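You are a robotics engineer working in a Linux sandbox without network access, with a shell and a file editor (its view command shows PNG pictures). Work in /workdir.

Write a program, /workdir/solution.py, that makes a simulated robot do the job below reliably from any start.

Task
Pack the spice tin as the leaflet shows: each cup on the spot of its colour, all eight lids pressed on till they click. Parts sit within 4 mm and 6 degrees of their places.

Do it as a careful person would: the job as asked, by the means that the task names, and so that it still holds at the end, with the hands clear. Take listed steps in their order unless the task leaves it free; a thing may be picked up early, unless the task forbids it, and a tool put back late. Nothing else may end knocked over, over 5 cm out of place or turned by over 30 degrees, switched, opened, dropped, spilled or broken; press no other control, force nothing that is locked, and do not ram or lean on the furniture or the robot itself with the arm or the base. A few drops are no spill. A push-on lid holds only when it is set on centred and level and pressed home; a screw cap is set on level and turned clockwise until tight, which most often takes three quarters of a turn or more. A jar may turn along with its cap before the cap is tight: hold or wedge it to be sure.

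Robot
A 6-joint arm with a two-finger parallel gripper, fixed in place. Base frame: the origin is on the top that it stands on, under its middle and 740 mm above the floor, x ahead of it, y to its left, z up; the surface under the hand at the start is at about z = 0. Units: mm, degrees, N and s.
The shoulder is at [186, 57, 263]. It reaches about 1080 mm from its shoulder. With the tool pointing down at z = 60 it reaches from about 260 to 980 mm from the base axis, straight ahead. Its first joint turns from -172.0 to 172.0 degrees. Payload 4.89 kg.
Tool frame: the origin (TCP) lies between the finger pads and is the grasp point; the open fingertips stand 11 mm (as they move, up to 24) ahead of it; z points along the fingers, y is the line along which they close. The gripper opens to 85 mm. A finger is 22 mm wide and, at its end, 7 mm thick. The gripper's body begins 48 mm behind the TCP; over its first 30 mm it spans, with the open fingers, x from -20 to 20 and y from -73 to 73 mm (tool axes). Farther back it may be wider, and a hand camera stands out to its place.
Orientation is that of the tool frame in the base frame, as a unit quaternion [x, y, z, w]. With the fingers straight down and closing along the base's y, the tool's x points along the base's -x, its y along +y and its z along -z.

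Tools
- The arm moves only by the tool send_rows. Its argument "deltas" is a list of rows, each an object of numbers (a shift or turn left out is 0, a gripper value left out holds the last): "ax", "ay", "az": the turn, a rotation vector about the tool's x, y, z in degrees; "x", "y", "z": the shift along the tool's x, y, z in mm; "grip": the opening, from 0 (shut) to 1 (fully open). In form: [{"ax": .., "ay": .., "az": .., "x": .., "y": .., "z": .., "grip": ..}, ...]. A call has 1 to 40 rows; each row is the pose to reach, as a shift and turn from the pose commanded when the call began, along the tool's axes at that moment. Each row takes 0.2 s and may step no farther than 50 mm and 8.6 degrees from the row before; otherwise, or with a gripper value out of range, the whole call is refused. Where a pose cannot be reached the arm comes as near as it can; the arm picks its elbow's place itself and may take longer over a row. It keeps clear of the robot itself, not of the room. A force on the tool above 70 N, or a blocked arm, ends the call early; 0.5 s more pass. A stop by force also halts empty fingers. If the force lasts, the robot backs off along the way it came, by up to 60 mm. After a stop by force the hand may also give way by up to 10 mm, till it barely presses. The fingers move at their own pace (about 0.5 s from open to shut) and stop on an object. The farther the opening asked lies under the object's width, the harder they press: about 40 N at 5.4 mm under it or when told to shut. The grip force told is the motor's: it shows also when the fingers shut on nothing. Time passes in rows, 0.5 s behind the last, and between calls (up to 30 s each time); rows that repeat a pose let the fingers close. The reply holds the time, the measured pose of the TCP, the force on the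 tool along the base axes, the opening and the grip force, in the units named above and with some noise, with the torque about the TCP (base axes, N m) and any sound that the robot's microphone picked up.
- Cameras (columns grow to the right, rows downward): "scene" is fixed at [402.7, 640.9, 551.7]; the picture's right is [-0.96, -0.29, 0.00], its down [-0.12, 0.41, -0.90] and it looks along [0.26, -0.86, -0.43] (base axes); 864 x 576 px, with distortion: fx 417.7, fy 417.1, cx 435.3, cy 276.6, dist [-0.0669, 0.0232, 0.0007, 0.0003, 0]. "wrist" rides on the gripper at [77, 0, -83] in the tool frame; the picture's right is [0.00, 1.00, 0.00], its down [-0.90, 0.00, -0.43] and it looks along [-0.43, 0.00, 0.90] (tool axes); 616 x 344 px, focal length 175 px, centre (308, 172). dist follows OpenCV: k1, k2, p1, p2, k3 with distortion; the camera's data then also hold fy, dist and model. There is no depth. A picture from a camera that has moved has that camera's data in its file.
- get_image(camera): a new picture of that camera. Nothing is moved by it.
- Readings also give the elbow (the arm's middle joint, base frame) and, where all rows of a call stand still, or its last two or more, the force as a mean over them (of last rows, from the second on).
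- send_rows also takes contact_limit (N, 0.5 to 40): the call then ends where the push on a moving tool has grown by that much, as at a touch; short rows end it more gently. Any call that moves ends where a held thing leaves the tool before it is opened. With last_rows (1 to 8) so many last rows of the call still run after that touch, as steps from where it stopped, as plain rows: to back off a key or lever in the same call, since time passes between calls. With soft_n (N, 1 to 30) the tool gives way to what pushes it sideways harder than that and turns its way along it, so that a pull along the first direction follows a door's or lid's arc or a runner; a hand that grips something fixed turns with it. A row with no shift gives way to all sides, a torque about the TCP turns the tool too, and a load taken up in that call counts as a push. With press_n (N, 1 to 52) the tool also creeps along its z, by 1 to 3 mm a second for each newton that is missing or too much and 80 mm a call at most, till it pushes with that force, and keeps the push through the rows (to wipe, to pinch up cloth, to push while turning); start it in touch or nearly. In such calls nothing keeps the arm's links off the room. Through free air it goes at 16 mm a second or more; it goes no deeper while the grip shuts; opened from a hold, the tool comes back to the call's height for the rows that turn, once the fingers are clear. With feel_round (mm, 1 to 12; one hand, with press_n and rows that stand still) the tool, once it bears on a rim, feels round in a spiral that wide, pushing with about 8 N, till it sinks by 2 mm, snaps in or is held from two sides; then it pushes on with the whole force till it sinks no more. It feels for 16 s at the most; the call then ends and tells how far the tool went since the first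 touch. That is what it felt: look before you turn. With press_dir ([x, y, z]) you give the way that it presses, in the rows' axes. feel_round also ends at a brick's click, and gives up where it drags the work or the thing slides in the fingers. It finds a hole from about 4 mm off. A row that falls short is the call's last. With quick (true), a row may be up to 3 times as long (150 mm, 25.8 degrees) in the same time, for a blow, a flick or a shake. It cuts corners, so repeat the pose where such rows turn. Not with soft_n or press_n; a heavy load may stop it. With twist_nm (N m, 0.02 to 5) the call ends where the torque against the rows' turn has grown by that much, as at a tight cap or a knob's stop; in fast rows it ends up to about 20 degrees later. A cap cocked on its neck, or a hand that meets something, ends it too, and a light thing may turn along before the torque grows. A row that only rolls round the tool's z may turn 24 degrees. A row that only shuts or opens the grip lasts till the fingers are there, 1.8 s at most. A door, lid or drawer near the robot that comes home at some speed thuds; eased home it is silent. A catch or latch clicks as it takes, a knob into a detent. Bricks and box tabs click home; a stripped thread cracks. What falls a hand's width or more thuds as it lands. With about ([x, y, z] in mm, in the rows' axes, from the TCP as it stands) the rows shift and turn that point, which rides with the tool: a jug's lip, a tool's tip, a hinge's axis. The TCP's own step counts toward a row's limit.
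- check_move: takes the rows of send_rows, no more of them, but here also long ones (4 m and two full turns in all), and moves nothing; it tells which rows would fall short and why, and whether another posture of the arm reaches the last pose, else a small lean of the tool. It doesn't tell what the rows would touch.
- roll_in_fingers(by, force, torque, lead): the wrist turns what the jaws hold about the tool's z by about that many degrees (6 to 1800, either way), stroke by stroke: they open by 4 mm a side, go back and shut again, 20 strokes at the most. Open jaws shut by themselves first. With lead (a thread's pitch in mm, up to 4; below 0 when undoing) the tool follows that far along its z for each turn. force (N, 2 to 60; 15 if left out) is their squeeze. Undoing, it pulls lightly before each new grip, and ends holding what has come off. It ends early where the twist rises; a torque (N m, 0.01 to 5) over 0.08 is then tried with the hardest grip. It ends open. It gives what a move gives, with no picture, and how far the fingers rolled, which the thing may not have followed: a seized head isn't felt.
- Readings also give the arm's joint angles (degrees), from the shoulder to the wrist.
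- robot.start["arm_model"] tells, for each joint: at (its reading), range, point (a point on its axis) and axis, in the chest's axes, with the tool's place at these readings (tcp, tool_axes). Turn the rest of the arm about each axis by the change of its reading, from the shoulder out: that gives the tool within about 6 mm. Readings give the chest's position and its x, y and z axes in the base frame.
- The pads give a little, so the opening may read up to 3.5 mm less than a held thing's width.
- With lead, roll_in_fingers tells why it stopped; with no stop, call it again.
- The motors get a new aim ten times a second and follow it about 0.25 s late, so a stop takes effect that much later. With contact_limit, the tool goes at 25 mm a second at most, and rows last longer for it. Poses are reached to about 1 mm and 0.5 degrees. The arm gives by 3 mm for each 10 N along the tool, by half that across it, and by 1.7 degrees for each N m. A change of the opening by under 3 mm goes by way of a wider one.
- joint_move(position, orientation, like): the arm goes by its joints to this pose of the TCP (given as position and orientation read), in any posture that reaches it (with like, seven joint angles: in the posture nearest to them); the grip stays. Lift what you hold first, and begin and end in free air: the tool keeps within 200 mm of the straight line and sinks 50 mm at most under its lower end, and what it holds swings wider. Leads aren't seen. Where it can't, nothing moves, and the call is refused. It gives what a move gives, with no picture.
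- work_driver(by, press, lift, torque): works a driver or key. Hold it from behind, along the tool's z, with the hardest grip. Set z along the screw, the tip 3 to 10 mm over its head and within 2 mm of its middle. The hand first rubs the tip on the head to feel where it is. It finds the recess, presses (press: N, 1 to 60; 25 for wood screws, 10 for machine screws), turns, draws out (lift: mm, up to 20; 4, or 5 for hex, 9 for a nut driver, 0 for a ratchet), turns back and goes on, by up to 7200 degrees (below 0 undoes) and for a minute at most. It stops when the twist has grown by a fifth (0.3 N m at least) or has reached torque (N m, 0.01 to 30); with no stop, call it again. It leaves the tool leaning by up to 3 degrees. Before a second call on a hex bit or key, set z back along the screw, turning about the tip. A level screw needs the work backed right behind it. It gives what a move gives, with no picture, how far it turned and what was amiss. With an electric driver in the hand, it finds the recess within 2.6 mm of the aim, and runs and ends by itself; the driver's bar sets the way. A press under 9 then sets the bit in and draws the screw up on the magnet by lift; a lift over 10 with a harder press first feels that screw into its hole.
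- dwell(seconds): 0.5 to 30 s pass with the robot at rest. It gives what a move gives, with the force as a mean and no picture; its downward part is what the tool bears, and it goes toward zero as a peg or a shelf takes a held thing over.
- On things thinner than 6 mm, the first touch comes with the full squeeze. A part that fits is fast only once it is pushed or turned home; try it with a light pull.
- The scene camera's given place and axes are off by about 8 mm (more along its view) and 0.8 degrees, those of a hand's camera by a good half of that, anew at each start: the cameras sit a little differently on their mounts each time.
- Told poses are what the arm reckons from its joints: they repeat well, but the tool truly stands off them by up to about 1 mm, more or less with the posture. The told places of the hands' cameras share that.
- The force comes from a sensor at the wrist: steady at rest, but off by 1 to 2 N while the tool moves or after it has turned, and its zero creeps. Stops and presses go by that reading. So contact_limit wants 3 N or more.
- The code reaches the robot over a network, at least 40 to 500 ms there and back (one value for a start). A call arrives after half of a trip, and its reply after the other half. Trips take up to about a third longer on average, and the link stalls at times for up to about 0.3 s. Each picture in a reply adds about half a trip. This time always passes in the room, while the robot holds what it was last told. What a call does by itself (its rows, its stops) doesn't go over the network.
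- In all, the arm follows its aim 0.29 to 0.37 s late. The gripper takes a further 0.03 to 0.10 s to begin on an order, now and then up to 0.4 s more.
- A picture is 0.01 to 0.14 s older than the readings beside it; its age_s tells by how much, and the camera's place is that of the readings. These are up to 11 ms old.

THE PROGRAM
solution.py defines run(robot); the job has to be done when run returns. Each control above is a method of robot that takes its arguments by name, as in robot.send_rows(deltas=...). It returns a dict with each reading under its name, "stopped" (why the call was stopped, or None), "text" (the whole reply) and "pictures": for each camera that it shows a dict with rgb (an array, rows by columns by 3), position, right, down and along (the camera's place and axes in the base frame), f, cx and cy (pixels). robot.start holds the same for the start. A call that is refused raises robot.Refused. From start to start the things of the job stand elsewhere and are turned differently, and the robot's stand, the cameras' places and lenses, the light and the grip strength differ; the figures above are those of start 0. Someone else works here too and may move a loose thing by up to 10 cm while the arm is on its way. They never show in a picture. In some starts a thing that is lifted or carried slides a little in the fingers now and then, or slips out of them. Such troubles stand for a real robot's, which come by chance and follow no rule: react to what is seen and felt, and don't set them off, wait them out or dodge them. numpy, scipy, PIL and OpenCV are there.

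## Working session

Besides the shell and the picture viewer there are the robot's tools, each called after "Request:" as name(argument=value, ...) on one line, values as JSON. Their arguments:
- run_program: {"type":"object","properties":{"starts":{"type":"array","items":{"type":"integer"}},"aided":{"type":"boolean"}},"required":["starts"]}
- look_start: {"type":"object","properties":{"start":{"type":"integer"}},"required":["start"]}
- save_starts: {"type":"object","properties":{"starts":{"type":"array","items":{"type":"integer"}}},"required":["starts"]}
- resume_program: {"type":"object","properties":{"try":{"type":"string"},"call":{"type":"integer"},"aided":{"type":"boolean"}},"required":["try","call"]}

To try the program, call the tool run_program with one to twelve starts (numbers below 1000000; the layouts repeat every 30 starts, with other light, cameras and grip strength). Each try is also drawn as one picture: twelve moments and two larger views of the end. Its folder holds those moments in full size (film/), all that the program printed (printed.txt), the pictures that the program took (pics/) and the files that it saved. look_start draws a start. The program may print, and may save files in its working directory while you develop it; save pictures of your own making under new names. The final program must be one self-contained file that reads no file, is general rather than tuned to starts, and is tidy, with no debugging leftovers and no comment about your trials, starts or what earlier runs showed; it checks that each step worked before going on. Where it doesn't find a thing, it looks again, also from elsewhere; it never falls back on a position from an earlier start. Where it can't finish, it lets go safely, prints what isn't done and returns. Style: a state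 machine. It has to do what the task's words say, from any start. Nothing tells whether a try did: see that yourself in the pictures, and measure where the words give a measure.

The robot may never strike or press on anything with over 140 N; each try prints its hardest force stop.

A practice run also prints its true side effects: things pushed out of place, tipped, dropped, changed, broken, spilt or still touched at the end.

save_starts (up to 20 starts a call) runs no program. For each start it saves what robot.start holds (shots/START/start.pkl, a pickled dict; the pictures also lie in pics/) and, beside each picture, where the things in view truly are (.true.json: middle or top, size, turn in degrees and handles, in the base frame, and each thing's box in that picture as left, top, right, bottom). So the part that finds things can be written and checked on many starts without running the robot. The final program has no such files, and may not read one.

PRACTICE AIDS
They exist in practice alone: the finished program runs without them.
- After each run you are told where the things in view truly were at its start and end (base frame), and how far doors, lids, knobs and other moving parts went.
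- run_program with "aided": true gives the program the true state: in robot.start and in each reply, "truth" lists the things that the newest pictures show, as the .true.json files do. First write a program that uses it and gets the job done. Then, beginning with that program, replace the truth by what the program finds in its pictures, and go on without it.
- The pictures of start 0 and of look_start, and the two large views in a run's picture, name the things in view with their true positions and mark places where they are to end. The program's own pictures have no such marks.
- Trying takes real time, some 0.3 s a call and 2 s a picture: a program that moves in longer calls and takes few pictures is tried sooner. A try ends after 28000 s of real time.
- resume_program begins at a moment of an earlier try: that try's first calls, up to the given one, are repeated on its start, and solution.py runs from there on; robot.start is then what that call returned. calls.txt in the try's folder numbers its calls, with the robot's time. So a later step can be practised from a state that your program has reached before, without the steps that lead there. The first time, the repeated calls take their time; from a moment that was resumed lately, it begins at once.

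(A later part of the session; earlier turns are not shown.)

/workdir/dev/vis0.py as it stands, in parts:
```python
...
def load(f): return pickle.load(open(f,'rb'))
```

Request:
run_program(starts=[21,22,23,24,25,26,27,28,29,30,31,32], aided=true)

```text
start 21: the program ran to its end; ended at 481 s after 291 calls; force stops 0; side effects: none; picture: runs/014_start21/film.png
truly, at the start (base frame, mm): spice tin middle [701.0, -31.0, 42.0], turned -178.0 degrees; white spice cup middle [1048.0, -86.0, 30.0], turned -178.0 degrees; yellow spice cup middle [865.0, -1.0, 30.0], turned -178.0 degrees; red spice cup middle [1042.0, 94.0, 30.0], turned -178.0 degrees; green spice cup middle [958.0, -88.0, 30.0], turned -178.0 degrees; black spice cup middle [1045.0, 4.0, 30.0], turned -178.0 degrees; blue spice cup middle [955.0, 2.0, 30.0], turned -178.0 degrees; orange spice cup middle [868.0, -91.0, 30.0], turned -178.0 degrees; small clear lid middle [966.0, 145.0, 22.0], turned -178.0 degrees; small clear lid middle [876.0, 142.0, 22.0], turned -178.0 degrees; small clear lid middle [786.0, 140.0, 22.0], turned -178.0 degrees; small clear lid middle [696.0, 137.0, 22.0], turned -178.0 degrees; small clear lid middle [606.0, 135.0, 22.0], turned -178.0 degrees; small clear lid middle [516.0, 132.0, 22.0], turned -178.0 degrees; small clear lid middle [426.0, 129.0, 22.0], turned -178.0 degrees; large window lid middle [451.0, -38.0, 31.0], turned -178.0 degrees
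truly, at the end (base frame, mm): spice tin middle [701.0, -31.0, 42.0], turned -178.0 degrees; white spice cup middle [703.0, -31.0, 34.0], turned -178.0 degrees; yellow spice cup middle [640.0, -33.0, 34.0], turned -178.0 degrees; red spice cup middle [671.0, -86.0, 34.0], turned 52.0 degrees; green spice cup middle [735.0, -85.0, 34.0], turned -179.0 degrees; black spice cup middle [765.0, -29.0, 34.0], turned -178.0 degrees; blue spice cup middle [732.0, 24.0, 34.0], turned -178.0 degrees; orange spice cup middle [668.0, 22.0, 34.0], turned -178.0 degrees; small clear lid middle [732.0, 24.0, 58.0], turned -178.0 degrees; small clear lid middle [640.0, -33.0, 58.0], turned -178.0 degrees; small clear lid middle [735.0, -85.0, 58.0], turned -178.0 degrees; small clear lid middle [703.0, -31.0, 58.0], turned -178.0 degrees; small clear lid middle [671.0, -86.0, 58.0], turned -179.0 degrees; small clear lid middle [668.0, 22.0, 58.0], turned -178.0 degrees; small clear lid middle [765.0, -29.0, 58.0], turned -178.0 degrees; large window lid middle [701.0, -31.0, 81.0], turned -178.0 degrees
The tin is packed: seven cups on their spots, and all eight lids clicked. cpu 55

start 22: the program ran to its end; ended at 492 s after 290 calls; force stops 0; side effects: none; picture: runs/014_start22/film.png
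truly, at the start (base frame, mm): spice tin middle [701.0, -30.0, 42.0], turned 177.0 degrees; white spice cup middle [1043.0, -111.0, 30.0], turned 177.0 degrees; yellow spice cup middle [867.0, -13.0, 30.0], turned 177.0 degrees; red spice cup middle [1051.0, 69.0, 30.0], turned 177.0 degrees; green spice cup middle [953.0, -107.0, 30.0], turned 177.0 degrees; blue spice cup middle [957.0, -17.0, 30.0], turned 177.0 degrees; orange spice cup middle [863.0, -103.0, 30.0], turned 177.0 degrees; small clear lid middle [978.0, 125.0, 22.0], turned 177.0 degrees; small clear lid middle [889.0, 129.0, 22.0], turned 177.0 degrees; small clear lid middle [799.0, 133.0, 22.0], turned 177.0 degrees; small clear lid middle [709.0, 137.0, 22.0], turned 177.0 degrees; small clear lid middle [619.0, 141.0, 22.0], turned 177.0 degrees; small clear lid middle [529.0, 145.0, 22.0], turned 177.0 degrees; small clear lid middle [439.0, 149.0, 22.0], turned 177.0 degrees; large window lid middle [452.0, -19.0, 31.0], turned 177.0 degrees
truly, at the end (base frame, mm): spice tin middle [702.0, -31.0, 42.0], turned 177.0 degrees; white spice cup middle [703.0, -31.0, 34.0], turned 177.0 degrees; yellow spice cup middle [639.0, -28.0, 34.0], turned 177.0 degrees; red spice cup middle [669.0, -84.0, 34.0], turned 57.0 degrees; green spice cup middle [731.0, -86.0, 34.0], turned 177.0 degrees; black spice cup middle [765.0, -33.0, 34.0], turned 177.0 degrees; blue spice cup middle [736.0, 23.0, 34.0], turned 179.0 degrees; orange spice cup middle [674.0, 25.0, 34.0], turned 177.0 degrees; small clear lid middle [736.0, 23.0, 58.0], turned 177.0 degrees; small clear lid middle [639.0, -28.0, 58.0], turned 177.0 degrees; small clear lid middle [731.0, -86.0, 58.0], turned 178.0 degrees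; small clear lid middle [703.0, -31.0, 58.0], turned 177.0 degrees; small clear lid middle [669.0, -84.0, 58.0], turned 177.0 degrees; small clear lid middle [674.0, 25.0, 58.0], turned 177.0 degrees; small clear lid middle [765.0, -33.0, 58.0], turned 177.0 degrees; large window lid middle [702.0, -31.0, 81.0], turned 177.0 degrees
The tin is packed: seven cups on their spots, and all eight lids clicked. cpu 55

start 23: the program ran to its end; ended at 499 s after 298 calls; force stops 0; side effects: none; picture: runs/014_start23/film.png
truly, at the start (base frame, mm): spice tin middle [702.0, -31.0, 42.0], turned -179.0 degrees; white spice cup middle [1048.0, -90.0, 30.0], turned -179.0 degrees; yellow spice cup middle [867.0, -3.0, 30.0], turned -179.0 degrees; red spice cup middle [1045.0, 90.0, 30.0], turned -179.0 degrees; green spice cup middle [958.0, -91.0, 30.0], turned -179.0 degrees; black spice cup middle [1047.0, 0.0, 30.0], turned -179.0 degrees; blue spice cup middle [957.0, -1.0, 30.0], turned -179.0 degrees; orange spice cup middle [868.0, -93.0, 30.0], turned -179.0 degrees; small clear lid middle [969.0, 142.0, 22.0], turned -179.0 degrees; small clear lid middle [879.0, 141.0, 22.0], turned -179.0 degrees; small clear lid middle [789.0, 139.0, 22.0], turned -179.0 degrees; small clear lid middle [699.0, 137.0, 22.0], turned -179.0 degrees; small clear lid middle [609.0, 136.0, 22.0], turned -179.0 degrees; small clear lid middle [519.0, 134.0, 22.0], turned -179.0 degrees; small clear lid middle [429.0, 133.0, 22.0], turned -179.0 degrees; large window lid middle [452.0, -35.0, 31.0], turned -179.0 degrees
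truly, at the end (base frame, mm): spice tin middle [702.0, -31.0, 42.0], turned -179.0 degrees; white spice cup middle [704.0, -31.0, 34.0], turned -179.0 degrees; yellow spice cup middle [641.0, -32.0, 34.0], turned -178.0 degrees; red spice cup middle [672.0, -85.0, 34.0], turned 41.0 degrees; green spice cup middle [735.0, -84.0, 34.0], turned -179.0 degrees; black spice cup middle [766.0, -30.0, 34.0], turned -176.0 degrees; blue spice cup middle [733.0, 23.0, 34.0], turned -178.0 degrees; orange spice cup middle [671.0, 23.0, 34.0], turned -179.0 degrees; small clear lid middle [733.0, 23.0, 58.0], turned -179.0 degrees; small clear lid middle [641.0, -32.0, 58.0], turned -179.0 degrees; small clear lid middle [735.0, -84.0, 58.0], turned -179.0 degrees; small clear lid middle [704.0, -31.0, 58.0], turned -179.0 degrees; small clear lid middle [672.0, -85.0, 58.0], turned -179.0 degrees; small clear lid middle [671.0, 23.0, 58.0], turned -180.0 degrees; small clear lid middle [766.0, -30.0, 58.0], turned -179.0 degrees; large window lid middle [702.0, -31.0, 81.0], turned -179.0 degrees
The tin is packed: seven cups on their spots, and all eight lids clicked. cpu 59

start 24: the program ran to its end; ended at 470 s after 291 calls; force stops 0; side effects: none; picture: runs/014_start24/film.png
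truly, at the start (base frame, mm): spice tin middle [698.0, -35.0, 42.0], turned -179.0 degrees; white spice cup middle [1044.0, -96.0, 30.0], turned -179.0 degrees; yellow spice cup middle [863.0, -8.0, 30.0], turned -179.0 degrees; red spice cup middle [1042.0, 84.0, 30.0], turned -179.0 degrees; green spice cup middle [954.0, -97.0, 30.0], turned -179.0 degrees; black spice cup middle [1043.0, -6.0, 30.0], turned -179.0 degrees; blue spice cup middle [953.0, -7.0, 30.0], turned -179.0 degrees; orange spice cup middle [864.0, -98.0, 30.0], turned -179.0 degrees; small clear lid middle [966.0, 136.0, 22.0], turned -179.0 degrees; small clear lid middle [876.0, 135.0, 22.0], turned -179.0 degrees; small clear lid middle [786.0, 134.0, 22.0], turned -179.0 degrees; small clear lid middle [696.0, 133.0, 22.0], turned -179.0 degrees; small clear lid middle [606.0, 133.0, 22.0], turned -179.0 degrees; small clear lid middle [516.0, 132.0, 22.0], turned -179.0 degrees; small clear lid middle [426.0, 131.0, 22.0], turned -179.0 degrees; large window lid middle [448.0, -37.0, 31.0], turned -179.0 degrees
truly, at the end (base frame, mm): spice tin middle [698.0, -35.0, 42.0], turned -179.0 degrees; white spice cup middle [699.0, -35.0, 34.0], turned -179.0 degrees; yellow spice cup middle [637.0, -36.0, 34.0], turned -179.0 degrees; red spice cup middle [668.0, -89.0, 34.0], turned 52.0 degrees; green spice cup middle [731.0, -89.0, 34.0], turned -179.0 degrees; black spice cup middle [761.0, -33.0, 34.0], turned -179.0 degrees; blue spice cup middle [730.0, 20.0, 34.0], turned -178.0 degrees; orange spice cup middle [667.0, 19.0, 34.0], turned -178.0 degrees; small clear lid middle [730.0, 20.0, 58.0], turned -179.0 degrees; small clear lid middle [637.0, -36.0, 58.0], turned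 -179.0 degrees; small clear lid middle [731.0, -89.0, 58.0], turned -179.0 degrees; small clear lid middle [699.0, -35.0, 58.0], turned -179.0 degrees; small clear lid middle [668.0, -89.0, 58.0], turned -179.0 degrees; small clear lid middle [667.0, 19.0, 58.0], turned -179.0 degrees; small clear lid middle [761.0, -33.0, 58.0], turned -174.0 degrees; large window lid middle [698.0, -35.0, 81.0], turned -179.0 degrees
The tin is packed: seven cups on their spots, and all eight lids clicked. cpu 55

start 25: the program ran to its end; ended at 481 s after 291 calls; force stops 0; side effects: none; picture: runs/014_start25/film.png
truly, at the start (base frame, mm): spice tin middle [702.0, -38.0, 42.0], turned 179.0 degrees; white spice cup middle [1046.0, -110.0, 30.0], turned 179.0 degrees; yellow spice cup middle [868.0, -17.0, 30.0], turned 179.0 degrees; red spice cup middle [1050.0, 70.0, 30.0], turned 179.0 degrees; green spice cup middle [956.0, -108.0, 30.0], turned 179.0 degrees; black spice cup middle [1048.0, -20.0, 30.0], turned 179.0 degrees; blue spice cup middle [958.0, -18.0, 30.0], turned 179.0 degrees; orange spice cup middle [866.0, -107.0, 30.0], turned 179.0 degrees; small clear lid middle [976.0, 124.0, 22.0], turned 179.0 degrees; small clear lid middle [886.0, 126.0, 22.0], turned 179.0 degrees; small clear lid middle [796.0, 128.0, 22.0], turned 179.0 degrees; small clear lid middle [706.0, 130.0, 22.0], turned 179.0 degrees; small clear lid middle [616.0, 131.0, 22.0], turned 179.0 degrees; small clear lid middle [526.0, 133.0, 22.0], turned 179.0 degrees; small clear lid middle [436.0, 135.0, 22.0], turned 179.0 degrees; large window lid middle [452.0, -33.0, 31.0], turned 179.0 degrees
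truly, at the end (base frame, mm): spice tin middle [703.0, -39.0, 42.0], turned 179.0 degrees; white spice cup middle [704.0, -38.0, 34.0], turned 179.0 degrees; yellow spice cup middle [641.0, -37.0, 34.0], turned 179.0 degrees; red spice cup middle [671.0, -92.0, 34.0], turned 58.0 degrees; green spice cup middle [734.0, -94.0, 34.0], turned 179.0 degrees; black spice cup middle [767.0, -40.0, 34.0], turned -156.0 degrees; blue spice cup middle [735.0, 15.0, 34.0], turned 179.0 degrees; orange spice cup middle [673.0, 17.0, 34.0], turned 179.0 degrees; small clear lid middle [735.0, 15.0, 58.0], turned 179.0 degrees; small clear lid middle [641.0, -37.0, 58.0], turned 179.0 degrees; small clear lid middle [734.0, -94.0, 58.0], turned 179.0 degrees; small clear lid middle [704.0, -38.0, 58.0], turned 179.0 degrees; small clear lid middle [671.0, -92.0, 58.0], turned 179.0 degrees; small clear lid middle [673.0, 17.0, 58.0], turned 179.0 degrees; small clear lid middle [767.0, -40.0, 58.0], turned 179.0 degrees; large window lid middle [703.0, -39.0, 81.0], turned 179.0 degrees
The tin is packed: seven cups on their spots, and all eight lids clicked. cpu 53

start 26: the program ran to its end; ended at 592 s after 290 calls; force stops 0; side effects: none; picture: runs/014_start26/film.png
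truly, at the start (base frame, mm): spice tin middle [700.0, -35.0, 42.0], turned -179.0 degrees; white spice cup middle [1046.0, -95.0, 30.0], turned -179.0 degrees; yellow spice cup middle [865.0, -8.0, 30.0], turned -179.0 degrees; red spice cup middle [1043.0, 85.0, 30.0], turned -179.0 degrees; green spice cup middle [956.0, -96.0, 30.0], turned -179.0 degrees; black spice cup middle [1044.0, -5.0, 30.0], turned -179.0 degrees; blue spice cup middle [955.0, -6.0, 30.0], turned -179.0 degrees; orange spice cup middle [866.0, -98.0, 30.0], turned -179.0 degrees; small clear lid middle [967.0, 137.0, 22.0], turned -179.0 degrees; small clear lid middle [877.0, 136.0, 22.0], turned -179.0 degrees; small clear lid middle [787.0, 134.0, 22.0], turned -179.0 degrees; small clear lid middle [697.0, 133.0, 22.0], turned -179.0 degrees; small clear lid middle [607.0, 132.0, 22.0], turned -179.0 degrees; small clear lid middle [517.0, 130.0, 22.0], turned -179.0 degrees; small clear lid middle [427.0, 129.0, 22.0], turned -179.0 degrees; large window lid middle [450.0, -39.0, 31.0], turned -179.0 degrees
truly, at the end (base frame, mm): spice tin middle [700.0, -35.0, 42.0], turned -179.0 degrees; white spice cup middle [700.0, -35.0, 34.0], turned -179.0 degrees; yellow spice cup middle [638.0, -36.0, 34.0], turned -178.0 degrees; red spice cup middle [670.0, -90.0, 34.0], turned 52.0 degrees; green spice cup middle [732.0, -89.0, 34.0], turned -178.0 degrees; black spice cup middle [764.0, -35.0, 34.0], turned -179.0 degrees; blue spice cup middle [731.0, 20.0, 34.0], turned -179.0 degrees; orange spice cup middle [669.0, 19.0, 34.0], turned -179.0 degrees; small clear lid middle [731.0, 20.0, 58.0], turned -179.0 degrees; small clear lid middle [638.0, -36.0, 58.0], turned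 -179.0 degrees; small clear lid middle [732.0, -89.0, 58.0], turned -179.0 degrees; small clear lid middle [700.0, -35.0, 58.0], turned -179.0 degrees; small clear lid middle [670.0, -90.0, 58.0], turned -180.0 degrees; small clear lid middle [669.0, 19.0, 58.0], turned -180.0 degrees; small clear lid middle [764.0, -35.0, 58.0], turned -179.0 degrees; large window lid middle [700.0, -35.0, 81.0], turned -180.0 degrees
The tin is packed: seven cups on their spots, and all eight lids clicked. cpu 54

start 27: the program ran to its end; ended at 562 s after 291 calls; force stops 0; side effects: none; picture: runs/014_start27/film.png
truly, at the start (base frame, mm): spice tin middle [700.0, -35.0, 42.0], turned -180.0 degrees; white spice cup middle [1045.0, -100.0, 30.0], turned -180.0 degrees; yellow spice cup middle [865.0, -10.0, 30.0], turned -180.0 degrees; red spice cup middle [1045.0, 80.0, 30.0], turned -180.0 degrees; green spice cup middle [955.0, -100.0, 30.0], turned -180.0 degrees; black spice cup middle [1045.0, -10.0, 30.0], turned -180.0 degrees; blue spice cup middle [955.0, -10.0, 30.0], turned -180.0 degrees; orange spice cup middle [865.0, -100.0, 30.0], turned -180.0 degrees; small clear lid middle [970.0, 133.0, 22.0], turned -180.0 degrees; small clear lid middle [880.0, 133.0, 22.0], turned -180.0 degrees; small clear lid middle [790.0, 133.0, 22.0], turned -180.0 degrees; small clear lid middle [700.0, 133.0, 22.0], turned -180.0 degrees; small clear lid middle [610.0, 133.0, 22.0], turned -180.0 degrees; small clear lid middle [520.0, 133.0, 22.0], turned -180.0 degrees; small clear lid middle [430.0, 133.0, 22.0], turned -180.0 degrees; large window lid middle [450.0, -35.0, 31.0], turned 180.0 degrees
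truly, at the end (base frame, mm): spice tin middle [700.0, -35.0, 42.0], turned -180.0 degrees; white spice cup middle [701.0, -35.0, 34.0], turned 180.0 degrees; yellow spice cup middle [638.0, -35.0, 34.0], turned -179.0 degrees; red spice cup middle [670.0, -90.0, 34.0], turned 40.0 degrees; green spice cup middle [732.0, -89.0, 34.0], turned 175.0 degrees; black spice cup middle [764.0, -35.0, 34.0], turned -180.0 degrees; blue spice cup middle [732.0, 19.0, 34.0], turned -179.0 degrees; orange spice cup middle [669.0, 19.0, 34.0], turned -179.0 degrees; small clear lid middle [732.0, 19.0, 58.0], turned -180.0 degrees; small clear lid middle [638.0, -35.0, 58.0], turned -180.0 degrees; small clear lid middle [732.0, -89.0, 58.0], turned 180.0 degrees; small clear lid middle [701.0, -35.0, 58.0], turned 180.0 degrees; small clear lid middle [670.0, -90.0, 58.0], turned 180.0 degrees; small clear lid middle [669.0, 19.0, 58.0], turned 180.0 degrees; small clear lid middle [764.0, -35.0, 58.0], turned 180.0 degrees; large window lid middle [700.0, -35.0, 81.0], turned -180.0 degrees
The tin is packed: seven cups on their spots, and all eight lids clicked. cpu 56

start 28: the program ran to its end; ended at 522 s after 296 calls; force stops 0; side effects: none; picture: runs/014_start28/film.png
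truly, at the start (base frame, mm): spice tin middle [704.0, -39.0, 42.0], turned 179.0 degrees; white spice cup middle [1048.0, -110.0, 30.0], turned 179.0 degrees; yellow spice cup middle [870.0, -17.0, 30.0], turned 179.0 degrees; red spice cup middle [1051.0, 70.0, 30.0], turned 179.0 degrees; green spice cup middle [958.0, -109.0, 30.0], turned 179.0 degrees; black spice cup middle [1050.0, -20.0, 30.0], turned 179.0 degrees; blue spice cup middle [960.0, -19.0, 30.0], turned 179.0 degrees; orange spice cup middle [868.0, -107.0, 30.0], turned 179.0 degrees; small clear lid middle [977.0, 124.0, 22.0], turned 179.0 degrees; small clear lid middle [887.0, 126.0, 22.0], turned 179.0 degrees; small clear lid middle [797.0, 127.0, 22.0], turned 179.0 degrees; small clear lid middle [707.0, 129.0, 22.0], turned 179.0 degrees; small clear lid middle [617.0, 130.0, 22.0], turned 179.0 degrees; small clear lid middle [527.0, 132.0, 22.0], turned 179.0 degrees; small clear lid middle [437.0, 133.0, 22.0], turned 179.0 degrees; large window lid middle [454.0, -35.0, 31.0], turned 179.0 degrees
truly, at the end (base frame, mm): spice tin middle [705.0, -39.0, 42.0], turned 179.0 degrees; white spice cup middle [706.0, -39.0, 34.0], turned 179.0 degrees; yellow spice cup middle [643.0, -38.0, 34.0], turned 180.0 degrees; red spice cup middle [673.0, -93.0, 34.0], turned 39.0 degrees; green spice cup middle [736.0, -94.0, 34.0], turned 178.0 degrees; black spice cup middle [768.0, -40.0, 34.0], turned 179.0 degrees; blue spice cup middle [738.0, 14.0, 34.0], turned 178.0 degrees; orange spice cup middle [676.0, 15.0, 34.0], turned 179.0 degrees; small clear lid middle [738.0, 14.0, 58.0], turned 179.0 degrees; small clear lid middle [643.0, -38.0, 58.0], turned 179.0 degrees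; small clear lid middle [736.0, -94.0, 58.0], turned 180.0 degrees; small clear lid middle [706.0, -39.0, 58.0], turned 179.0 degrees; small clear lid middle [673.0, -93.0, 58.0], turned 179.0 degrees; small clear lid middle [676.0, 15.0, 58.0], turned 171.0 degrees; small clear lid middle [768.0, -40.0, 58.0], turned 179.0 degrees; large window lid middle [705.0, -39.0, 81.0], turned 179.0 degrees
The tin is packed: seven cups on their spots, and all eight lids clicked. cpu 55

start 29: the program ran to its end; ended at 666 s after 317 calls; force stops 0; side effects: none; picture: runs/014_start29/film.png
truly, at the start (base frame, mm): spice tin middle [700.0, -35.0, 42.0], turned -180.0 degrees; white spice cup middle [1045.0, -100.0, 30.0], turned -180.0 degrees; yellow spice cup middle [865.0, -10.0, 30.0], turned -180.0 degrees; red spice cup middle [1045.0, 80.0, 30.0], turned -180.0 degrees; green spice cup middle [955.0, -100.0, 30.0], turned -180.0 degrees; black spice cup middle [1045.0, -10.0, 30.0], turned -180.0 degrees; blue spice cup middle [955.0, -10.0, 30.0], turned -180.0 degrees; orange spice cup middle [865.0, -100.0, 30.0], turned -180.0 degrees; small clear lid middle [970.0, 133.0, 22.0], turned -180.0 degrees; small clear lid middle [880.0, 133.0, 22.0], turned -180.0 degrees; small clear lid middle [790.0, 133.0, 22.0], turned -180.0 degrees; small clear lid middle [700.0, 133.0, 22.0], turned -180.0 degrees; small clear lid middle [610.0, 133.0, 22.0], turned -180.0 degrees; small clear lid middle [520.0, 133.0, 22.0], turned -180.0 degrees; small clear lid middle [430.0, 133.0, 22.0], turned -180.0 degrees; large window lid middle [450.0, -35.0, 31.0], turned 180.0 degrees
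truly, at the end (base frame, mm): spice tin middle [700.0, -35.0, 42.0], turned -180.0 degrees; white spice cup middle [701.0, -34.0, 34.0], turned -179.0 degrees; yellow spice cup middle [639.0, -36.0, 34.0], turned -179.0 degrees; red spice cup middle [669.0, -90.0, 34.0], turned 40.0 degrees; green spice cup middle [732.0, -90.0, 34.0], turned -180.0 degrees; black spice cup middle [763.0, -35.0, 34.0], turned -179.0 degrees; blue spice cup middle [732.0, 20.0, 34.0], turned -179.0 degrees; orange spice cup middle [670.0, 18.0, 34.0], turned -176.0 degrees; small clear lid middle [732.0, 20.0, 58.0], turned 180.0 degrees; small clear lid middle [639.0, -36.0, 58.0], turned 180.0 degrees; small clear lid middle [732.0, -90.0, 58.0], turned 180.0 degrees; small clear lid middle [701.0, -34.0, 58.0], turned -180.0 degrees; small clear lid middle [669.0, -90.0, 58.0], turned -180.0 degrees; small clear lid middle [670.0, 18.0, 58.0], turned 180.0 degrees; small clear lid middle [763.0, -35.0, 58.0], turned -174.0 degrees; large window lid middle [700.0, -35.0, 81.0], turned -180.0 degrees
The tin is packed: seven cups on their spots, and all eight lids clicked. cpu 64

start 30: the program ran to its end; ended at 562 s after 291 calls; force stops 0; side effects: none; picture: runs/014_start30/film.png
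truly, at the start (base frame, mm): spice tin middle [700.0, -35.0, 42.0], turned -180.0 degrees; white spice cup middle [1045.0, -100.0, 30.0], turned -180.0 degrees; yellow spice cup middle [865.0, -10.0, 30.0], turned -180.0 degrees; red spice cup middle [1045.0, 80.0, 30.0], turned -180.0 degrees; green spice cup middle [955.0, -100.0, 30.0], turned -180.0 degrees; black spice cup middle [1045.0, -10.0, 30.0], turned -180.0 degrees; blue spice cup middle [955.0, -10.0, 30.0], turned -180.0 degrees; orange spice cup middle [865.0, -100.0, 30.0], turned -180.0 degrees; small clear lid middle [970.0, 133.0, 22.0], turned -180.0 degrees; small clear lid middle [880.0, 133.0, 22.0], turned -180.0 degrees; small clear lid middle [790.0, 133.0, 22.0], turned -180.0 degrees; small clear lid middle [700.0, 133.0, 22.0], turned -180.0 degrees; small clear lid middle [610.0, 133.0, 22.0], turned -180.0 degrees; small clear lid middle [520.0, 133.0, 22.0], turned -180.0 degrees; small clear lid middle [430.0, 133.0, 22.0], turned -180.0 degrees; large window lid middle [450.0, -35.0, 31.0], turned 180.0 degrees
truly, at the end (base frame, mm): spice tin middle [700.0, -35.0, 42.0], turned -180.0 degrees; white spice cup middle [702.0, -35.0, 34.0], turned -179.0 degrees; yellow spice cup middle [639.0, -35.0, 34.0], turned -179.0 degrees; red spice cup middle [670.0, -90.0, 34.0], turned 51.0 degrees; green spice cup middle [733.0, -89.0, 34.0], turned 180.0 degrees; black spice cup middle [763.0, -34.0, 34.0], turned -180.0 degrees; blue spice cup middle [731.0, 20.0, 34.0], turned -180.0 degrees; orange spice cup middle [670.0, 20.0, 34.0], turned -175.0 degrees; small clear lid middle [731.0, 20.0, 58.0], turned -180.0 degrees; small clear lid middle [639.0, -35.0, 58.0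], turned -179.0 degrees; small clear lid middle [733.0, -89.0, 58.0], turned 180.0 degrees; small clear lid middle [702.0, -35.0, 58.0], turned 180.0 degrees; small clear lid middle [670.0, -90.0, 58.0], turned 180.0 degrees; small clear lid middle [670.0, 20.0, 58.0], turned -180.0 degrees; small clear lid middle [763.0, -34.0, 58.0], turned -180.0 degrees; large window lid middle [700.0, -35.0, 81.0], turned 179.0 degrees
The tin is packed: seven cups on their spots, and all eight lids clicked. cpu 54

start 31: the program ran to its end; ended at 545 s after 291 calls; force stops 0; side effects: none; picture: runs/014_start31/film.png
truly, at the start (base frame, mm): spice tin middle [699.0, -24.0, 42.0], turned 179.0 degrees; white spice cup middle [1042.0, -97.0, 30.0], turned 179.0 degrees; yellow spice cup middle [865.0, -3.0, 30.0], turned 179.0 degrees; red spice cup middle [1047.0, 83.0, 30.0], turned 179.0 degrees; green spice cup middle [952.0, -95.0, 30.0], turned 179.0 degrees; black spice cup middle [1045.0, -7.0, 30.0], turned 179.0 degrees; blue spice cup middle [955.0, -5.0, 30.0], turned 179.0 degrees; orange spice cup middle [862.0, -93.0, 30.0], turned 179.0 degrees; small clear lid middle [973.0, 137.0, 22.0], turned 179.0 degrees; small clear lid middle [883.0, 140.0, 22.0], turned 179.0 degrees; small clear lid middle [793.0, 142.0, 22.0], turned 179.0 degrees; small clear lid middle [703.0, 144.0, 22.0], turned 179.0 degrees; small clear lid middle [613.0, 146.0, 22.0], turned 179.0 degrees; small clear lid middle [523.0, 148.0, 22.0], turned 179.0 degrees; small clear lid middle [433.0, 150.0, 22.0], turned 179.0 degrees; large window lid middle [449.0, -18.0, 31.0], turned 179.0 degrees
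truly, at the end (base frame, mm): spice tin middle [699.0, -24.0, 42.0], turned 179.0 degrees; white spice cup middle [700.0, -24.0, 34.0], turned 178.0 degrees; yellow spice cup middle [638.0, -22.0, 34.0], turned 179.0 degrees; red spice cup middle [668.0, -78.0, 34.0], turned 39.0 degrees; green spice cup middle [731.0, -79.0, 34.0], turned 179.0 degrees; black spice cup middle [763.0, -26.0, 34.0], turned 179.0 degrees; blue spice cup middle [732.0, 30.0, 34.0], turned 179.0 degrees; orange spice cup middle [671.0, 31.0, 34.0], turned 177.0 degrees; small clear lid middle [732.0, 30.0, 58.0], turned 179.0 degrees; small clear lid middle [638.0, -22.0, 58.0], turned 178.0 degrees; small clear lid middle [731.0, -79.0, 58.0], turned 179.0 degrees; small clear lid middle [700.0, -24.0, 58.0], turned 179.0 degrees; small clear lid middle [668.0, -78.0, 58.0], turned 179.0 degrees; small clear lid middle [671.0, 31.0, 58.0], turned 178.0 degrees; small clear lid middle [763.0, -26.0, 58.0], turned 178.0 degrees; large window lid middle [699.0, -24.0, 81.0], turned 178.0 degrees
The tin is packed: seven cups on their spots, and all eight lids clicked. cpu 55

start 32: the program ran to its end; ended at 521 s after 321 calls; force stops 0; side effects: none; picture: runs/014_start32/film.png
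truly, at the start (base frame, mm): spice tin middle [700.0, -35.0, 42.0], turned -180.0 degrees; white spice cup middle [1045.0, -100.0, 30.0], turned -180.0 degrees; yellow spice cup middle [865.0, -10.0, 30.0], turned -180.0 degrees; red spice cup middle [1045.0, 80.0, 30.0], turned -180.0 degrees; green spice cup middle [955.0, -100.0, 30.0], turned -180.0 degrees; black spice cup middle [1045.0, -10.0, 30.0], turned -180.0 degrees; blue spice cup middle [955.0, -10.0, 30.0], turned -180.0 degrees; orange spice cup middle [865.0, -100.0, 30.0], turned -180.0 degrees; small clear lid middle [970.0, 133.0, 22.0], turned -180.0 degrees; small clear lid middle [880.0, 133.0, 22.0], turned -180.0 degrees; small clear lid middle [790.0, 133.0, 22.0], turned -180.0 degrees; small clear lid middle [700.0, 133.0, 22.0], turned -180.0 degrees; small clear lid middle [610.0, 133.0, 22.0], turned -180.0 degrees; small clear lid middle [520.0, 133.0, 22.0], turned -180.0 degrees; small clear lid middle [430.0, 133.0, 22.0], turned -180.0 degrees; large window lid middle [450.0, -35.0, 31.0], turned 180.0 degrees
truly, at the end (base frame, mm): spice tin middle [700.0, -35.0, 42.0], turned -180.0 degrees; white spice cup middle [701.0, -35.0, 34.0], turned 180.0 degrees; yellow spice cup middle [639.0, -36.0, 34.0], turned -179.0 degrees; red spice cup middle [669.0, -91.0, 34.0], turned 44.0 degrees; green spice cup middle [733.0, -90.0, 34.0], turned 172.0 degrees; black spice cup middle [764.0, -35.0, 34.0], turned -169.0 degrees; blue spice cup middle [732.0, 19.0, 34.0], turned -179.0 degrees; orange spice cup middle [670.0, 19.0, 34.0], turned -179.0 degrees; small clear lid middle [732.0, 19.0, 58.0], turned -179.0 degrees; small clear lid middle [639.0, -36.0, 58.0],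 turned -178.0 degrees; small clear lid middle [733.0, -90.0, 58.0], turned -180.0 degrees; small clear lid middle [701.0, -35.0, 58.0], turned -179.0 degrees; small clear lid middle [669.0, -91.0, 58.0], turned 179.0 degrees; small clear lid middle [670.0, 19.0, 58.0], turned -180.0 degrees; small clear lid middle [764.0, -35.0, 58.0], turned 179.0 degrees; large window lid middle [700.0, -35.0, 81.0], turned -179.0 degrees
The tin is packed: seven cups on their spots, and all eight lids clicked. cpu 66
```

```bash
cd /workdir; python3 dev/odd.py runs/014_* | cut -c1-200; grep -c DOUBT runs/014_*/trace.txt | tr '\n' ' '
```

```text
##### runs/014_start21
 20 choose_step>locate ======== white cup t=33.1
 20 locate>take at [1046.1  -85.3   47.9] tilt 0 true [1048.  -86.   30.] head 0->0 lean 22 hold [0.  0.  1.1] depth 17 open 73.0
 29 line_up>set_down slid [-0.1  0.1 -0.1] tilt 0.3 w 58.0 est-true [-2.7  0.1  1.5] tt 0 tin-true [-1.1  0.5] gap 7.9
     [33] [699.4 -30.8  54.5] w 58.0 lim 4.0 ['stopped in row 11: TOUCH']
 30 set_down>release over seat 1.5
 35 check>choose_step tin [700.  -30.6] 1.5 cup off [0. 0.]
##### runs/014_start22
##### runs/014_start23
 20 choose_step>locate ======== white cup t=32.4
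 20 locate>take at [1047.5  -88.6   48.3] tilt 0 true [1048.  -90.   30.] head 0->0 lean 22 hold [0.  0.  1.1] depth 17 open 73.0
 29 line_up>set_down slid [ 0.6 -0.1 -0.5] tilt 0.4 w 58.0 est-true [-2.6  0.6  0.4] tt 0 tin-true [-0.9  1. ] gap 8.3
     [33] [701.7 -30.1  53.7] w 58.0 lim 4.0 ['stopped in row 12: TOUCH']
 30 set_down>release over seat 0.5
 35 check>choose_step tin [701.8 -30.1] 1.2 cup off [0. 0.]
128 choose_step>locate ======== black cup t=232.3
128 locate>take at [1046.1    1.4   48.2] tilt 0 true [1047.    0.   30.] head 0->0 lean 22 hold [5.6 0.  1.1] depth 15 open 73.0
130 take>locate 
135 locate>take at [983.9 -54.8  48.2] tilt 0 true [984. -56.  30.] head 0->0 lean 8 hold [ 5.9  0.  -2.6] depth 21 open 73.0
144 line_up>set_down slid [-0.3  0.  -0.2] tilt 0.6 w 58.0 est-true [0.3 1.  1. ] tt 0 tin-true [0.1 1. ] gap 0.1
     [148] [770.7 -28.8  50.9] w 58.0 lim 4.0 ['stopped in row 11: TOUCH']
145 set_down>release over seat 0.5
150 check>choose_step tin [701.8 -29.8] 1.3 cup off [-0.3 -0.2]
##### runs/014_start24
##### runs/014_start25
##### runs/014_start26
##### runs/014_start27
 20 choose_step>locate ======== white cup t=37.2
 20 locate>take at [1044.   -99.2   48.9] tilt 0 true [1045. -100.   30.] head 0->0 lean 18 hold [-5.7  0.  -3.9] depth 24 open 73.0
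 29 line_up>set_down slid [-0.2  0.1  0.1] tilt 0.6 w 58.0 est-true [-0.9 -0.1  2.6] tt 0 tin-true [-0.3  0.6] gap 9.6
     [33] [695.7 -35.2  49.2] w 58.0 lim 4.0 ['stopped in row 10: TOUCH']
 30 set_down>release over seat 1.6
 35 check>choose_step tin [700.  -34.5] -0.3 cup off [0. 0.]
##### runs/014_start28
 19 choose_step>locate ======== white cup t=32.1
 19 locate>take at [1047.9 -110.5   48.9] tilt 0 true [1048. -110.   30.] head 0->0 lean 22 hold [0.  0.  1.1] depth 17 open 73.0
 28 line_up>set_down slid [ 0.5  0.7 -0.2] tilt 0.5 w 58.0 est-true [-0.6 -0.1  1.5] tt 0 tin-true [ 0.9 -0.7] gap 7.4
     [32] [705.3 -40.5  58.9] w 58.0 lim 4.0 ['stopped in row 6: TOUCH']
 29 set_down>carry over seat 4.8
 34 line_up>set_down slid [0.1 0.3 0.1] tilt 0.5 w 58.0 est-true [-0.8  0.5  1.3] tt 0 tin-true [ 1.1 -0.7] gap 7.7
     [38] [704.5 -40.1  54.8] w 58.0 lim 4.0 ['stopped in row 11: TOUCH']
 35 set_down>release over seat 0.5
 40 check>choose_step tin [704.7 -39.5] -0.8 cup off [0. 0.]
169 choose_step>locate ======== lid of the green cup t=313.4
169 locate>take at [797.2 127.   32.5] tilt 0 true [797. 127.  22.] head -10->-10 lean 0 hold [ 0.   0.  12.5] depth 12 open 30.5
177 line_up>set_down slid [ 1.1  0.2 -3.7] tilt 0.1 w 15.6 est-true [-0.9  0.1  1.3] tt 1 tin-true [ 1.4 -1. ] gap -0.0
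     [181] [736.8 -94.9  79.8] w 15.6 lim 4.0 ['stopped in row 10: TOUCH']
178 set_down>press over seat 2.8
     [182] [736.2 -94.5  78.5] w 15.6 lim 14.0 ['heard: snap', 'stopped in row 8: TOUCH']
181 press>release over seat 1.5
184 check>choose_step tin [705.3 -39.6] -0.6 cup off [ 0.  -0.4]
223 choose_step>locate ======== lid of the orange cup t=401.1
223 locate>take at [527.6 131.8  32.6] tilt 0 true [527. 132.  22.] head 0->0 lean 0 hold [ 0.   0.  12.5] depth 12 open 30.5
231 line_up>set_down slid [ 0.2 -0.8  3.3] tilt 1.6 w 15.1 est-true [-0.8 -0.6  0.6] tt 4 tin-true [ 1.1 -0.1] gap 5.4
     [235] [675.2  15.8  87.2] w 15.1 lim 4.0 ['stopped in row 9: TOUCH']
232 set_down>press over seat 3.2
     [236] [675.5  15.   84.8] w 15.6 lim 14.0 ['heard: snap', 'stopped in row 9: TOUCH']
235 press>release over seat 0.8
238 check>choose_step tin [705.1 -39.6] -0.3 cup off [1.7 0.5]
##### runs/014_start29
128 choose_step>locate ======== black cup t=284.6
128 locate>take at [1044.6   -9.8   49. ] tilt 0 true [1045.  -10.   30.] head 0->0 lean 22 hold [5.6 0.  1.1] depth 15 open 73.0
137 line_up>set_down slid [4.9 0.  3.8] tilt 1.4 w 58.4 est-true [-4.   0.1  4.3] tt 2 tin-true [0.3 0.2] gap -1.5
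     [141] [770.2 -34.7  70. ] w 58.4 lim 4.0 ['stopped in row 4: TOUCH']
138 set_down>carry over seat 8.5
143 line_up>set_aside slid [5.6 0.1 3.2] tilt 1.5 w 58.4 est-true [-3.8  0.3  4.2] tt 2 tin-true [-0. -0.] gap -1.6
     [149] [867.2 -37.2  61.3] w 58.4 lim 4.0 ['stopped in row 17: TOUCH']
144 set_aside>locate 
154 locate>take at [861.7 -37.   49. ] tilt 0 true [862. -37.  30.] head 0->0 lean 0 hold [6.  0.  2.5] depth 17 open 73.0
163 line_up>set_down slid [-0.5  0.1 -0.3] tilt 0.3 w 58.0 est-true [-0.3  0.3  0.8] tt 0 tin-true [-0.1  0.2] gap -0.1
     [167] [768.1 -34.7  55.4] w 58.0 lim 4.0 ['stopped in row 11: TOUCH']
164 set_down>release over seat 0.1
169 check>choose_step tin [700.  -34.7] 0.3 cup off [-0.7  0. ]
##### runs/014_start30
##### runs/014_start31
##### runs/014_start32
 38 choose_step>locate ======== green cup t=64.7
 38 locate>take at [955.6 -99.6  49.2] tilt 0 true [ 955. -100.   30.] head -60->-60 lean 0 hold [-3.   0.  -4.5] depth 24 open 73.0
     [46] [954.1 -97.  132.9] w 0.0 lim None ['stopped in row 5: the held thing left the tool']
 45 carry>recover 
 46 recover>search 
 46 search>locate 
 48 locate>take at [960.1 -96.3  49.2] tilt 0 true [960. -97.  30.] head -60->-60 lean 0 hold [-3.   0.  -4.5] depth 24 open 73.0
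     [56] [958.5 -93.8 134.2] w 0.0 lim None ['stopped in row 5: the held thing left the tool']
 55 carry>recover 
 56 recover>search 
 56 search>locate 
 58 locate>take at [ 937.3 -104.1   49.2] tilt 0 true [ 937. -104.   30.] head -40->-60 lean 0 hold [-3.   0.  -4.5] depth 24 open 73.0
 67 line_up>set_down slid [ 0.1  0.5 -0. ] tilt 0.0 w 57.6 est-true [0.8 0.  1.4] tt 0 tin-true [0.7 0.1] gap 4.0
     [71] [730.1 -86.6  48.6] w 57.6 lim 4.0 ['stopped in row 11: TOUCH']
 68 set_down>release over seat -0.2
 73 check>choose_step tin [700.6 -35. ] -0.1 cup off [-0.   0.2]
 76 choose_step>locate ======== red cup t=130.2
 76 locate>take at [1045.4   80.5   49.2] tilt 0 true [1045.   80.   30.] head 0->-140 lean 18 hold [-5.7  0.  -0.7] depth 21 open 73.0
 85 line_up>set_down slid [ 2.9 -0.3 -1. ] tilt 2.4 w 58.0 est-true [1.2 1.5 1.3] tt 2 tin-true [ 0.4 -0.1] gap 0.0
     [89] [671.2 -88.2  51.5] w 58.0 lim 4.0 ['stopped in row 10: TOUCH']
 86 set_down>release over seat 0.6
 91 check>choose_step tin [700.3 -35.5] -0.0 cup off [ 0.3 -0.8]
148 choose_step>locate ======== black cup t=256.7
148 locate>take at [1045.3   -9.2   49.2] tilt 0 true [1045.  -10.   30.] head 0->0 lean 22 hold [5.6 0.  1.1] depth 15 open 73.0
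     [156] [1049.5   -9.8  134.2] w 0.0 lim None ['stopped in row 5: the held thing left the tool']
155 carry>recover 
156 recover>search 
156 search>locate 
158 locate>take at [1045.9   -0.1   49.2] tilt 0 true [1045.   -1.   30.] head 0->0 lean 22 hold [5.6 0.  1.1] depth 15 open 73.0
167 line_up>set_down slid [ 0.3  0.3 -0.3] tilt 0.1 w 56.8 est-true [0.4 0.5 2.5] tt 0 tin-true [1.  0.3] gap 0.4
     [171] [768.7 -34.9  57.1] w 56.8 lim 4.0 ['stopped in row 11: TOUCH']
168 set_down>release over seat 0.9
173 check>choose_step tin [701.  -35.1] 0.1 cup off [0.  0.4]
runs/014_start21/trace.txt:0 runs/014_start22/trace.txt:0 runs/014_start23/trace.txt:0 runs/014_start24/trace.txt:0 runs/014_start25/trace.txt:0 runs/014_start26/trace.txt:0 runs/014_start27/trace.txt:0 runs/014_start28/trace.txt:0 runs/014_start29/trace.txt:0 runs/014_start30/trace.txt:0 runs/014_start31/trace.txt:0 runs/014_start32/trace.txt:0 
```

Request:
save_starts(starts=[100,101,102,103,104,105,106,107,108,109,110,111,112,113,114,115,116,117,118,119])

```text
shots/100: start.pkl, pics/000_scene.true.json, pics/000_wrist.true.json
shots/101: start.pkl, pics/000_scene.true.json, pics/000_wrist.true.json
shots/102: start.pkl, pics/000_scene.true.json, pics/000_wrist.true.json
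shots/103: start.pkl, pics/000_scene.true.json, pics/000_wrist.true.json
shots/104: start.pkl, pics/000_scene.true.json, pics/000_wrist.true.json
shots/105: start.pkl, pics/000_scene.true.json, pics/000_wrist.true.json
shots/106: start.pkl, pics/000_scene.true.json, pics/000_wrist.true.json
shots/107: start.pkl, pics/000_scene.true.json, pics/000_wrist.true.json
shots/108: start.pkl, pics/000_scene.true.json, pics/000_wrist.true.json
shots/109: start.pkl, pics/000_scene.true.json, pics/000_wrist.true.json
shots/110: start.pkl, pics/000_scene.true.json, pics/000_wrist.true.json
shots/111: start.pkl, pics/000_scene.true.json, pics/000_wrist.true.json
shots/112: start.pkl, pics/000_scene.true.json, pics/000_wrist.true.json
shots/113: start.pkl, pics/000_scene.true.json, pics/000_wrist.true.json
shots/114: start.pkl, pics/000_scene.true.json, pics/000_wrist.true.json
shots/115: start.pkl, pics/000_scene.true.json, pics/000_wrist.true.json
shots/116: start.pkl, pics/000_scene.true.json, pics/000_wrist.true.json
shots/117: start.pkl, pics/000_scene.true.json, pics/000_wrist.true.json
shots/118: start.pkl, pics/000_scene.true.json, pics/000_wrist.true.json
shots/119: start.pkl, pics/000_scene.true.json, pics/000_wrist.true.json
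```

Request:
save_starts(starts=[120,121,122,124,125,126,127,128,129,130,131,132,133,134,135,136,137,138,139,140])

```text
shots/120: start.pkl, pics/000_scene.true.json, pics/000_wrist.true.json
shots/121: start.pkl, pics/000_scene.true.json, pics/000_wrist.true.json
shots/122: start.pkl, pics/000_scene.true.json, pics/000_wrist.true.json
shots/124: start.pkl, pics/000_scene.true.json, pics/000_wrist.true.json
shots/125: start.pkl, pics/000_scene.true.json, pics/000_wrist.true.json
shots/126: start.pkl, pics/000_scene.true.json, pics/000_wrist.true.json
shots/127: start.pkl, pics/000_scene.true.json, pics/000_wrist.true.json
shots/128: start.pkl, pics/000_scene.true.json, pics/000_wrist.true.json
shots/129: start.pkl, pics/000_scene.true.json, pics/000_wrist.true.json
shots/130: start.pkl, pics/000_scene.true.json, pics/000_wrist.true.json
shots/131: start.pkl, pics/000_scene.true.json, pics/000_wrist.true.json
shots/132: start.pkl, pics/000_scene.true.json, pics/000_wrist.true.json
shots/133: start.pkl, pics/000_scene.true.json, pics/000_wrist.true.json
shots/134: start.pkl, pics/000_scene.true.json, pics/000_wrist.true.json
shots/135: start.pkl, pics/000_scene.true.json, pics/000_wrist.true.json
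shots/136: start.pkl, pics/000_scene.true.json, pics/000_wrist.true.json
shots/137: start.pkl, pics/000_scene.true.json, pics/000_wrist.true.json
shots/138: start.pkl, pics/000_scene.true.json, pics/000_wrist.true.json
shots/139: start.pkl, pics/000_scene.true.json, pics/000_wrist.true.json
shots/140: start.pkl, pics/000_scene.true.json, pics/000_wrist.true.json
```

Request:
save_starts(starts=[141,142,143,144,145,146,147,148,149,150,151,152,154,155,156,157,158,159,160,161])

```text
shots/141: start.pkl, pics/000_scene.true.json, pics/000_wrist.true.json
shots/142: start.pkl, pics/000_scene.true.json, pics/000_wrist.true.json
shots/143: start.pkl, pics/000_scene.true.json, pics/000_wrist.true.json
shots/144: start.pkl, pics/000_scene.true.json, pics/000_wrist.true.json
shots/145: start.pkl, pics/000_scene.true.json, pics/000_wrist.true.json
shots/146: start.pkl, pics/000_scene.true.json, pics/000_wrist.true.json
shots/147: start.pkl, pics/000_scene.true.json, pics/000_wrist.true.json
shots/148: start.pkl, pics/000_scene.true.json, pics/000_wrist.true.json
shots/149: start.pkl, pics/000_scene.true.json, pics/000_wrist.true.json
shots/150: start.pkl, pics/000_scene.true.json, pics/000_wrist.true.json
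shots/151: start.pkl, pics/000_scene.true.json, pics/000_wrist.true.json
shots/152: start.pkl, pics/000_scene.true.json, pics/000_wrist.true.json
shots/154: start.pkl, pics/000_scene.true.json, pics/000_wrist.true.json
shots/155: start.pkl, pics/000_scene.true.json, pics/000_wrist.true.json
shots/156: start.pkl, pics/000_scene.true.json, pics/000_wrist.true.json
shots/157: start.pkl, pics/000_scene.true.json, pics/000_wrist.true.json
shots/158: start.pkl, pics/000_scene.true.json, pics/000_wrist.true.json
shots/159: start.pkl, pics/000_scene.true.json, pics/000_wrist.true.json
shots/160: start.pkl, pics/000_scene.true.json, pics/000_wrist.true.json
shots/161: start.pkl, pics/000_scene.true.json, pics/000_wrist.true.json
```

Request:
save_starts(starts=[162,163,164,165,166,167,168,169,170,171,172,173,174,175,176,177,178,179,180,181])

```text
shots/162: start.pkl, pics/000_scene.true.json, pics/000_wrist.true.json
shots/163: start.pkl, pics/000_scene.true.json, pics/000_wrist.true.json
shots/164: start.pkl, pics/000_scene.true.json, pics/000_wrist.true.json
shots/165: start.pkl, pics/000_scene.true.json, pics/000_wrist.true.json
shots/166: start.pkl, pics/000_scene.true.json, pics/000_wrist.true.json
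shots/167: start.pkl, pics/000_scene.true.json, pics/000_wrist.true.json
shots/168: start.pkl, pics/000_scene.true.json, pics/000_wrist.true.json
shots/169: start.pkl, pics/000_scene.true.json, pics/000_wrist.true.json
shots/170: start.pkl, pics/000_scene.true.json, pics/000_wrist.true.json
shots/171: start.pkl, pics/000_scene.true.json, pics/000_wrist.true.json
shots/172: start.pkl, pics/000_scene.true.json, pics/000_wrist.true.json
shots/173: start.pkl, pics/000_scene.true.json, pics/000_wrist.true.json
shots/174: start.pkl, pics/000_scene.true.json, pics/000_wrist.true.json
shots/175: start.pkl, pics/000_scene.true.json, pics/000_wrist.true.json
shots/176: start.pkl, pics/000_scene.true.json, pics/000_wrist.true.json
shots/177: start.pkl, pics/000_scene.true.json, pics/000_wrist.true.json
shots/178: start.pkl, pics/000_scene.true.json, pics/000_wrist.true.json
shots/179: start.pkl, pics/000_scene.true.json, pics/000_wrist.true.json
shots/180: start.pkl, pics/000_scene.true.json, pics/000_wrist.true.json
shots/181: start.pkl, pics/000_scene.true.json, pics/000_wrist.true.json
```

```bash
cd /workdir; cat > dev/t16.py <<'EOF'
import pickle,glob,numpy as np,cv2,re
np.set_printoptions(precision=2,suppress=True,linewidth=170)
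rows={}
for f in glob.glob('shots/*/start.pkl'):
    n=int(f.split('/')[1]); s=pickle.load(open(f,'rb')); w=s['pictures']['wrist']; im=np.asarray(w['rgb'],np.float32)[...,:3]
    g=im.mean(2); fing=np.vstack([im[318:340,270:345].reshape(-1,3)]).mean(0)
    lap=cv2.Laplacian(g,cv2.CV_32F); noise=np.median(np.abs(lap[320:340,280:335]))
    gx=np.hypot(cv2.Sobel(g,cv2.CV_32F,1,0),cv2.Sobel(g,cv2.CV_32F,0,1)); gb=cv2.GaussianBlur(g,(0,0),2); gbx=np.hypot(cv2.Sobel(gb,cv2.CV_32F,1,0),cv2.Sobel(gb,cv2.CV_32F,0,1))
    sharp=np.percentile(gx,99.5)/np.percentile(gbx,99.5)
    m=im[g>np.percentile(g,80)].mean(0)
    rows[n]=(g.mean(),(im.max(2)>250).mean()*100,np.log(m[0]/m[1])*100,np.log(m[1]/m[2])*100,sharp,noise,w['f'],*s['position'],*s['chest position'],im.shape[1], 'dist' in w)
ks=sorted(rows); A=np.array([rows[k] for k in ks],float)
names='mean sat rg gb sharp noise f x y z cx cy cz w dist'.split()
old=[i for i,k in enumerate(ks) if k<33]
for j,nm in enumerate(names):
    o=np.argsort(A[:,j]); print(nm,'low',[(ks[i],round(A[i,j],2)) for i in o[:3]],'high',[(ks[i],round(A[i,j],2)) for i in o[-3:]], 'run', (round(A[old,j].min(),2),round(A[old,j].max(),2)))
print([k for k in ks if k<100])
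EOF
python3 dev/t16.py | sed 's/np.float64//g'
```

```text
mean low [(29, (110.9)), (133, (111.33)), (157, (117.34))] high [(142, (176.61)), (179, (177.02)), (117, (184.63))] run ((110.9), (174.29))
sat low [(8, (0.0)), (11, (0.0)), (100, (0.0))] high [(179, (13.34)), (112, (20.73)), (117, (23.62))] run ((0.0), (10.43))
rg low [(8, (-8.0)), (144, (-6.52)), (156, (-6.39))] high [(9, (6.3)), (0, (7.34)), (7, (13.81))] run ((-8.0), (13.81))
gb low [(147, (-9.44)), (8, (-5.76)), (14, (-4.71))] high [(10, (6.75)), (7, (7.85)), (26, (9.41))] run ((-5.76), (9.41))
sharp low [(4, (1.96)), (18, (1.96)), (141, (1.98))] high [(133, (3.36)), (2, (3.38)), (118, (3.59))] run ((1.96), (3.38))
noise low [(122, (1.33)), (127, (1.33)), (118, (1.33))] high [(113, (7.5)), (169, (8.0)), (173, (24.67))] run ((1.33), (5.0))
f low [(0, (174.7)), (1, (174.7)), (2, (174.7))] high [(179, (174.7)), (180, (174.7)), (181, (174.7))] run ((174.7), (174.7))
x low [(140, (297.9)), (138, (313.0)), (21, (343.6))] high [(178, (629.4)), (133, (635.0)), (28, (637.3))] run ((343.6), (637.3))
y low [(152, (-412.4)), (11, (-403.6)), (104, (-395.3))] high [(135, (407.8)), (102, (416.0)), (12, (417.8))] run ((-403.6), (417.8))
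z low [(131, (257.1)), (172, (257.3)), (164, (257.7))] high [(140, (360.6)), (157, (361.8)), (147, (362.8))] run ((260.8), (358.6))
cx low [(20, (-0.3)), (111, (-0.3)), (25, (-0.2))] high [(142, (0.2)), (175, (0.2)), (179, (0.2))] run ((-0.3), (0.2))
cy low [(102, (-0.2)), (134, (-0.2)), (135, (-0.2))] high [(136, (0.2)), (147, (0.2)), (152, (0.2))] run ((-0.1), (0.2))
cz low [(108, (262.7)), (4, (262.8)), (105, (262.8))] high [(158, (263.2)), (141, (263.3)), (171, (263.3))] run ((262.8), (263.2))
w low [(0, (616.0)), (1, (616.0)), (2, (616.0))] high [(179, (616.0)), (180, (616.0)), (181, (616.0))] run ((616.0), (616.0))
dist low [(0, (0.0)), (1, (0.0)), (2, (0.0))] high [(179, (0.0)), (180, (0.0)), (181, (0.0))] run ((0.0), (0.0))
[0, 1, 2, 4, 5, 6, 7, 8, 9, 10, 11, 12, 13, 14, 15, 16, 17, 18, 19, 20, 21, 22, 23, 24, 25, 26, 27, 28, 29]
```

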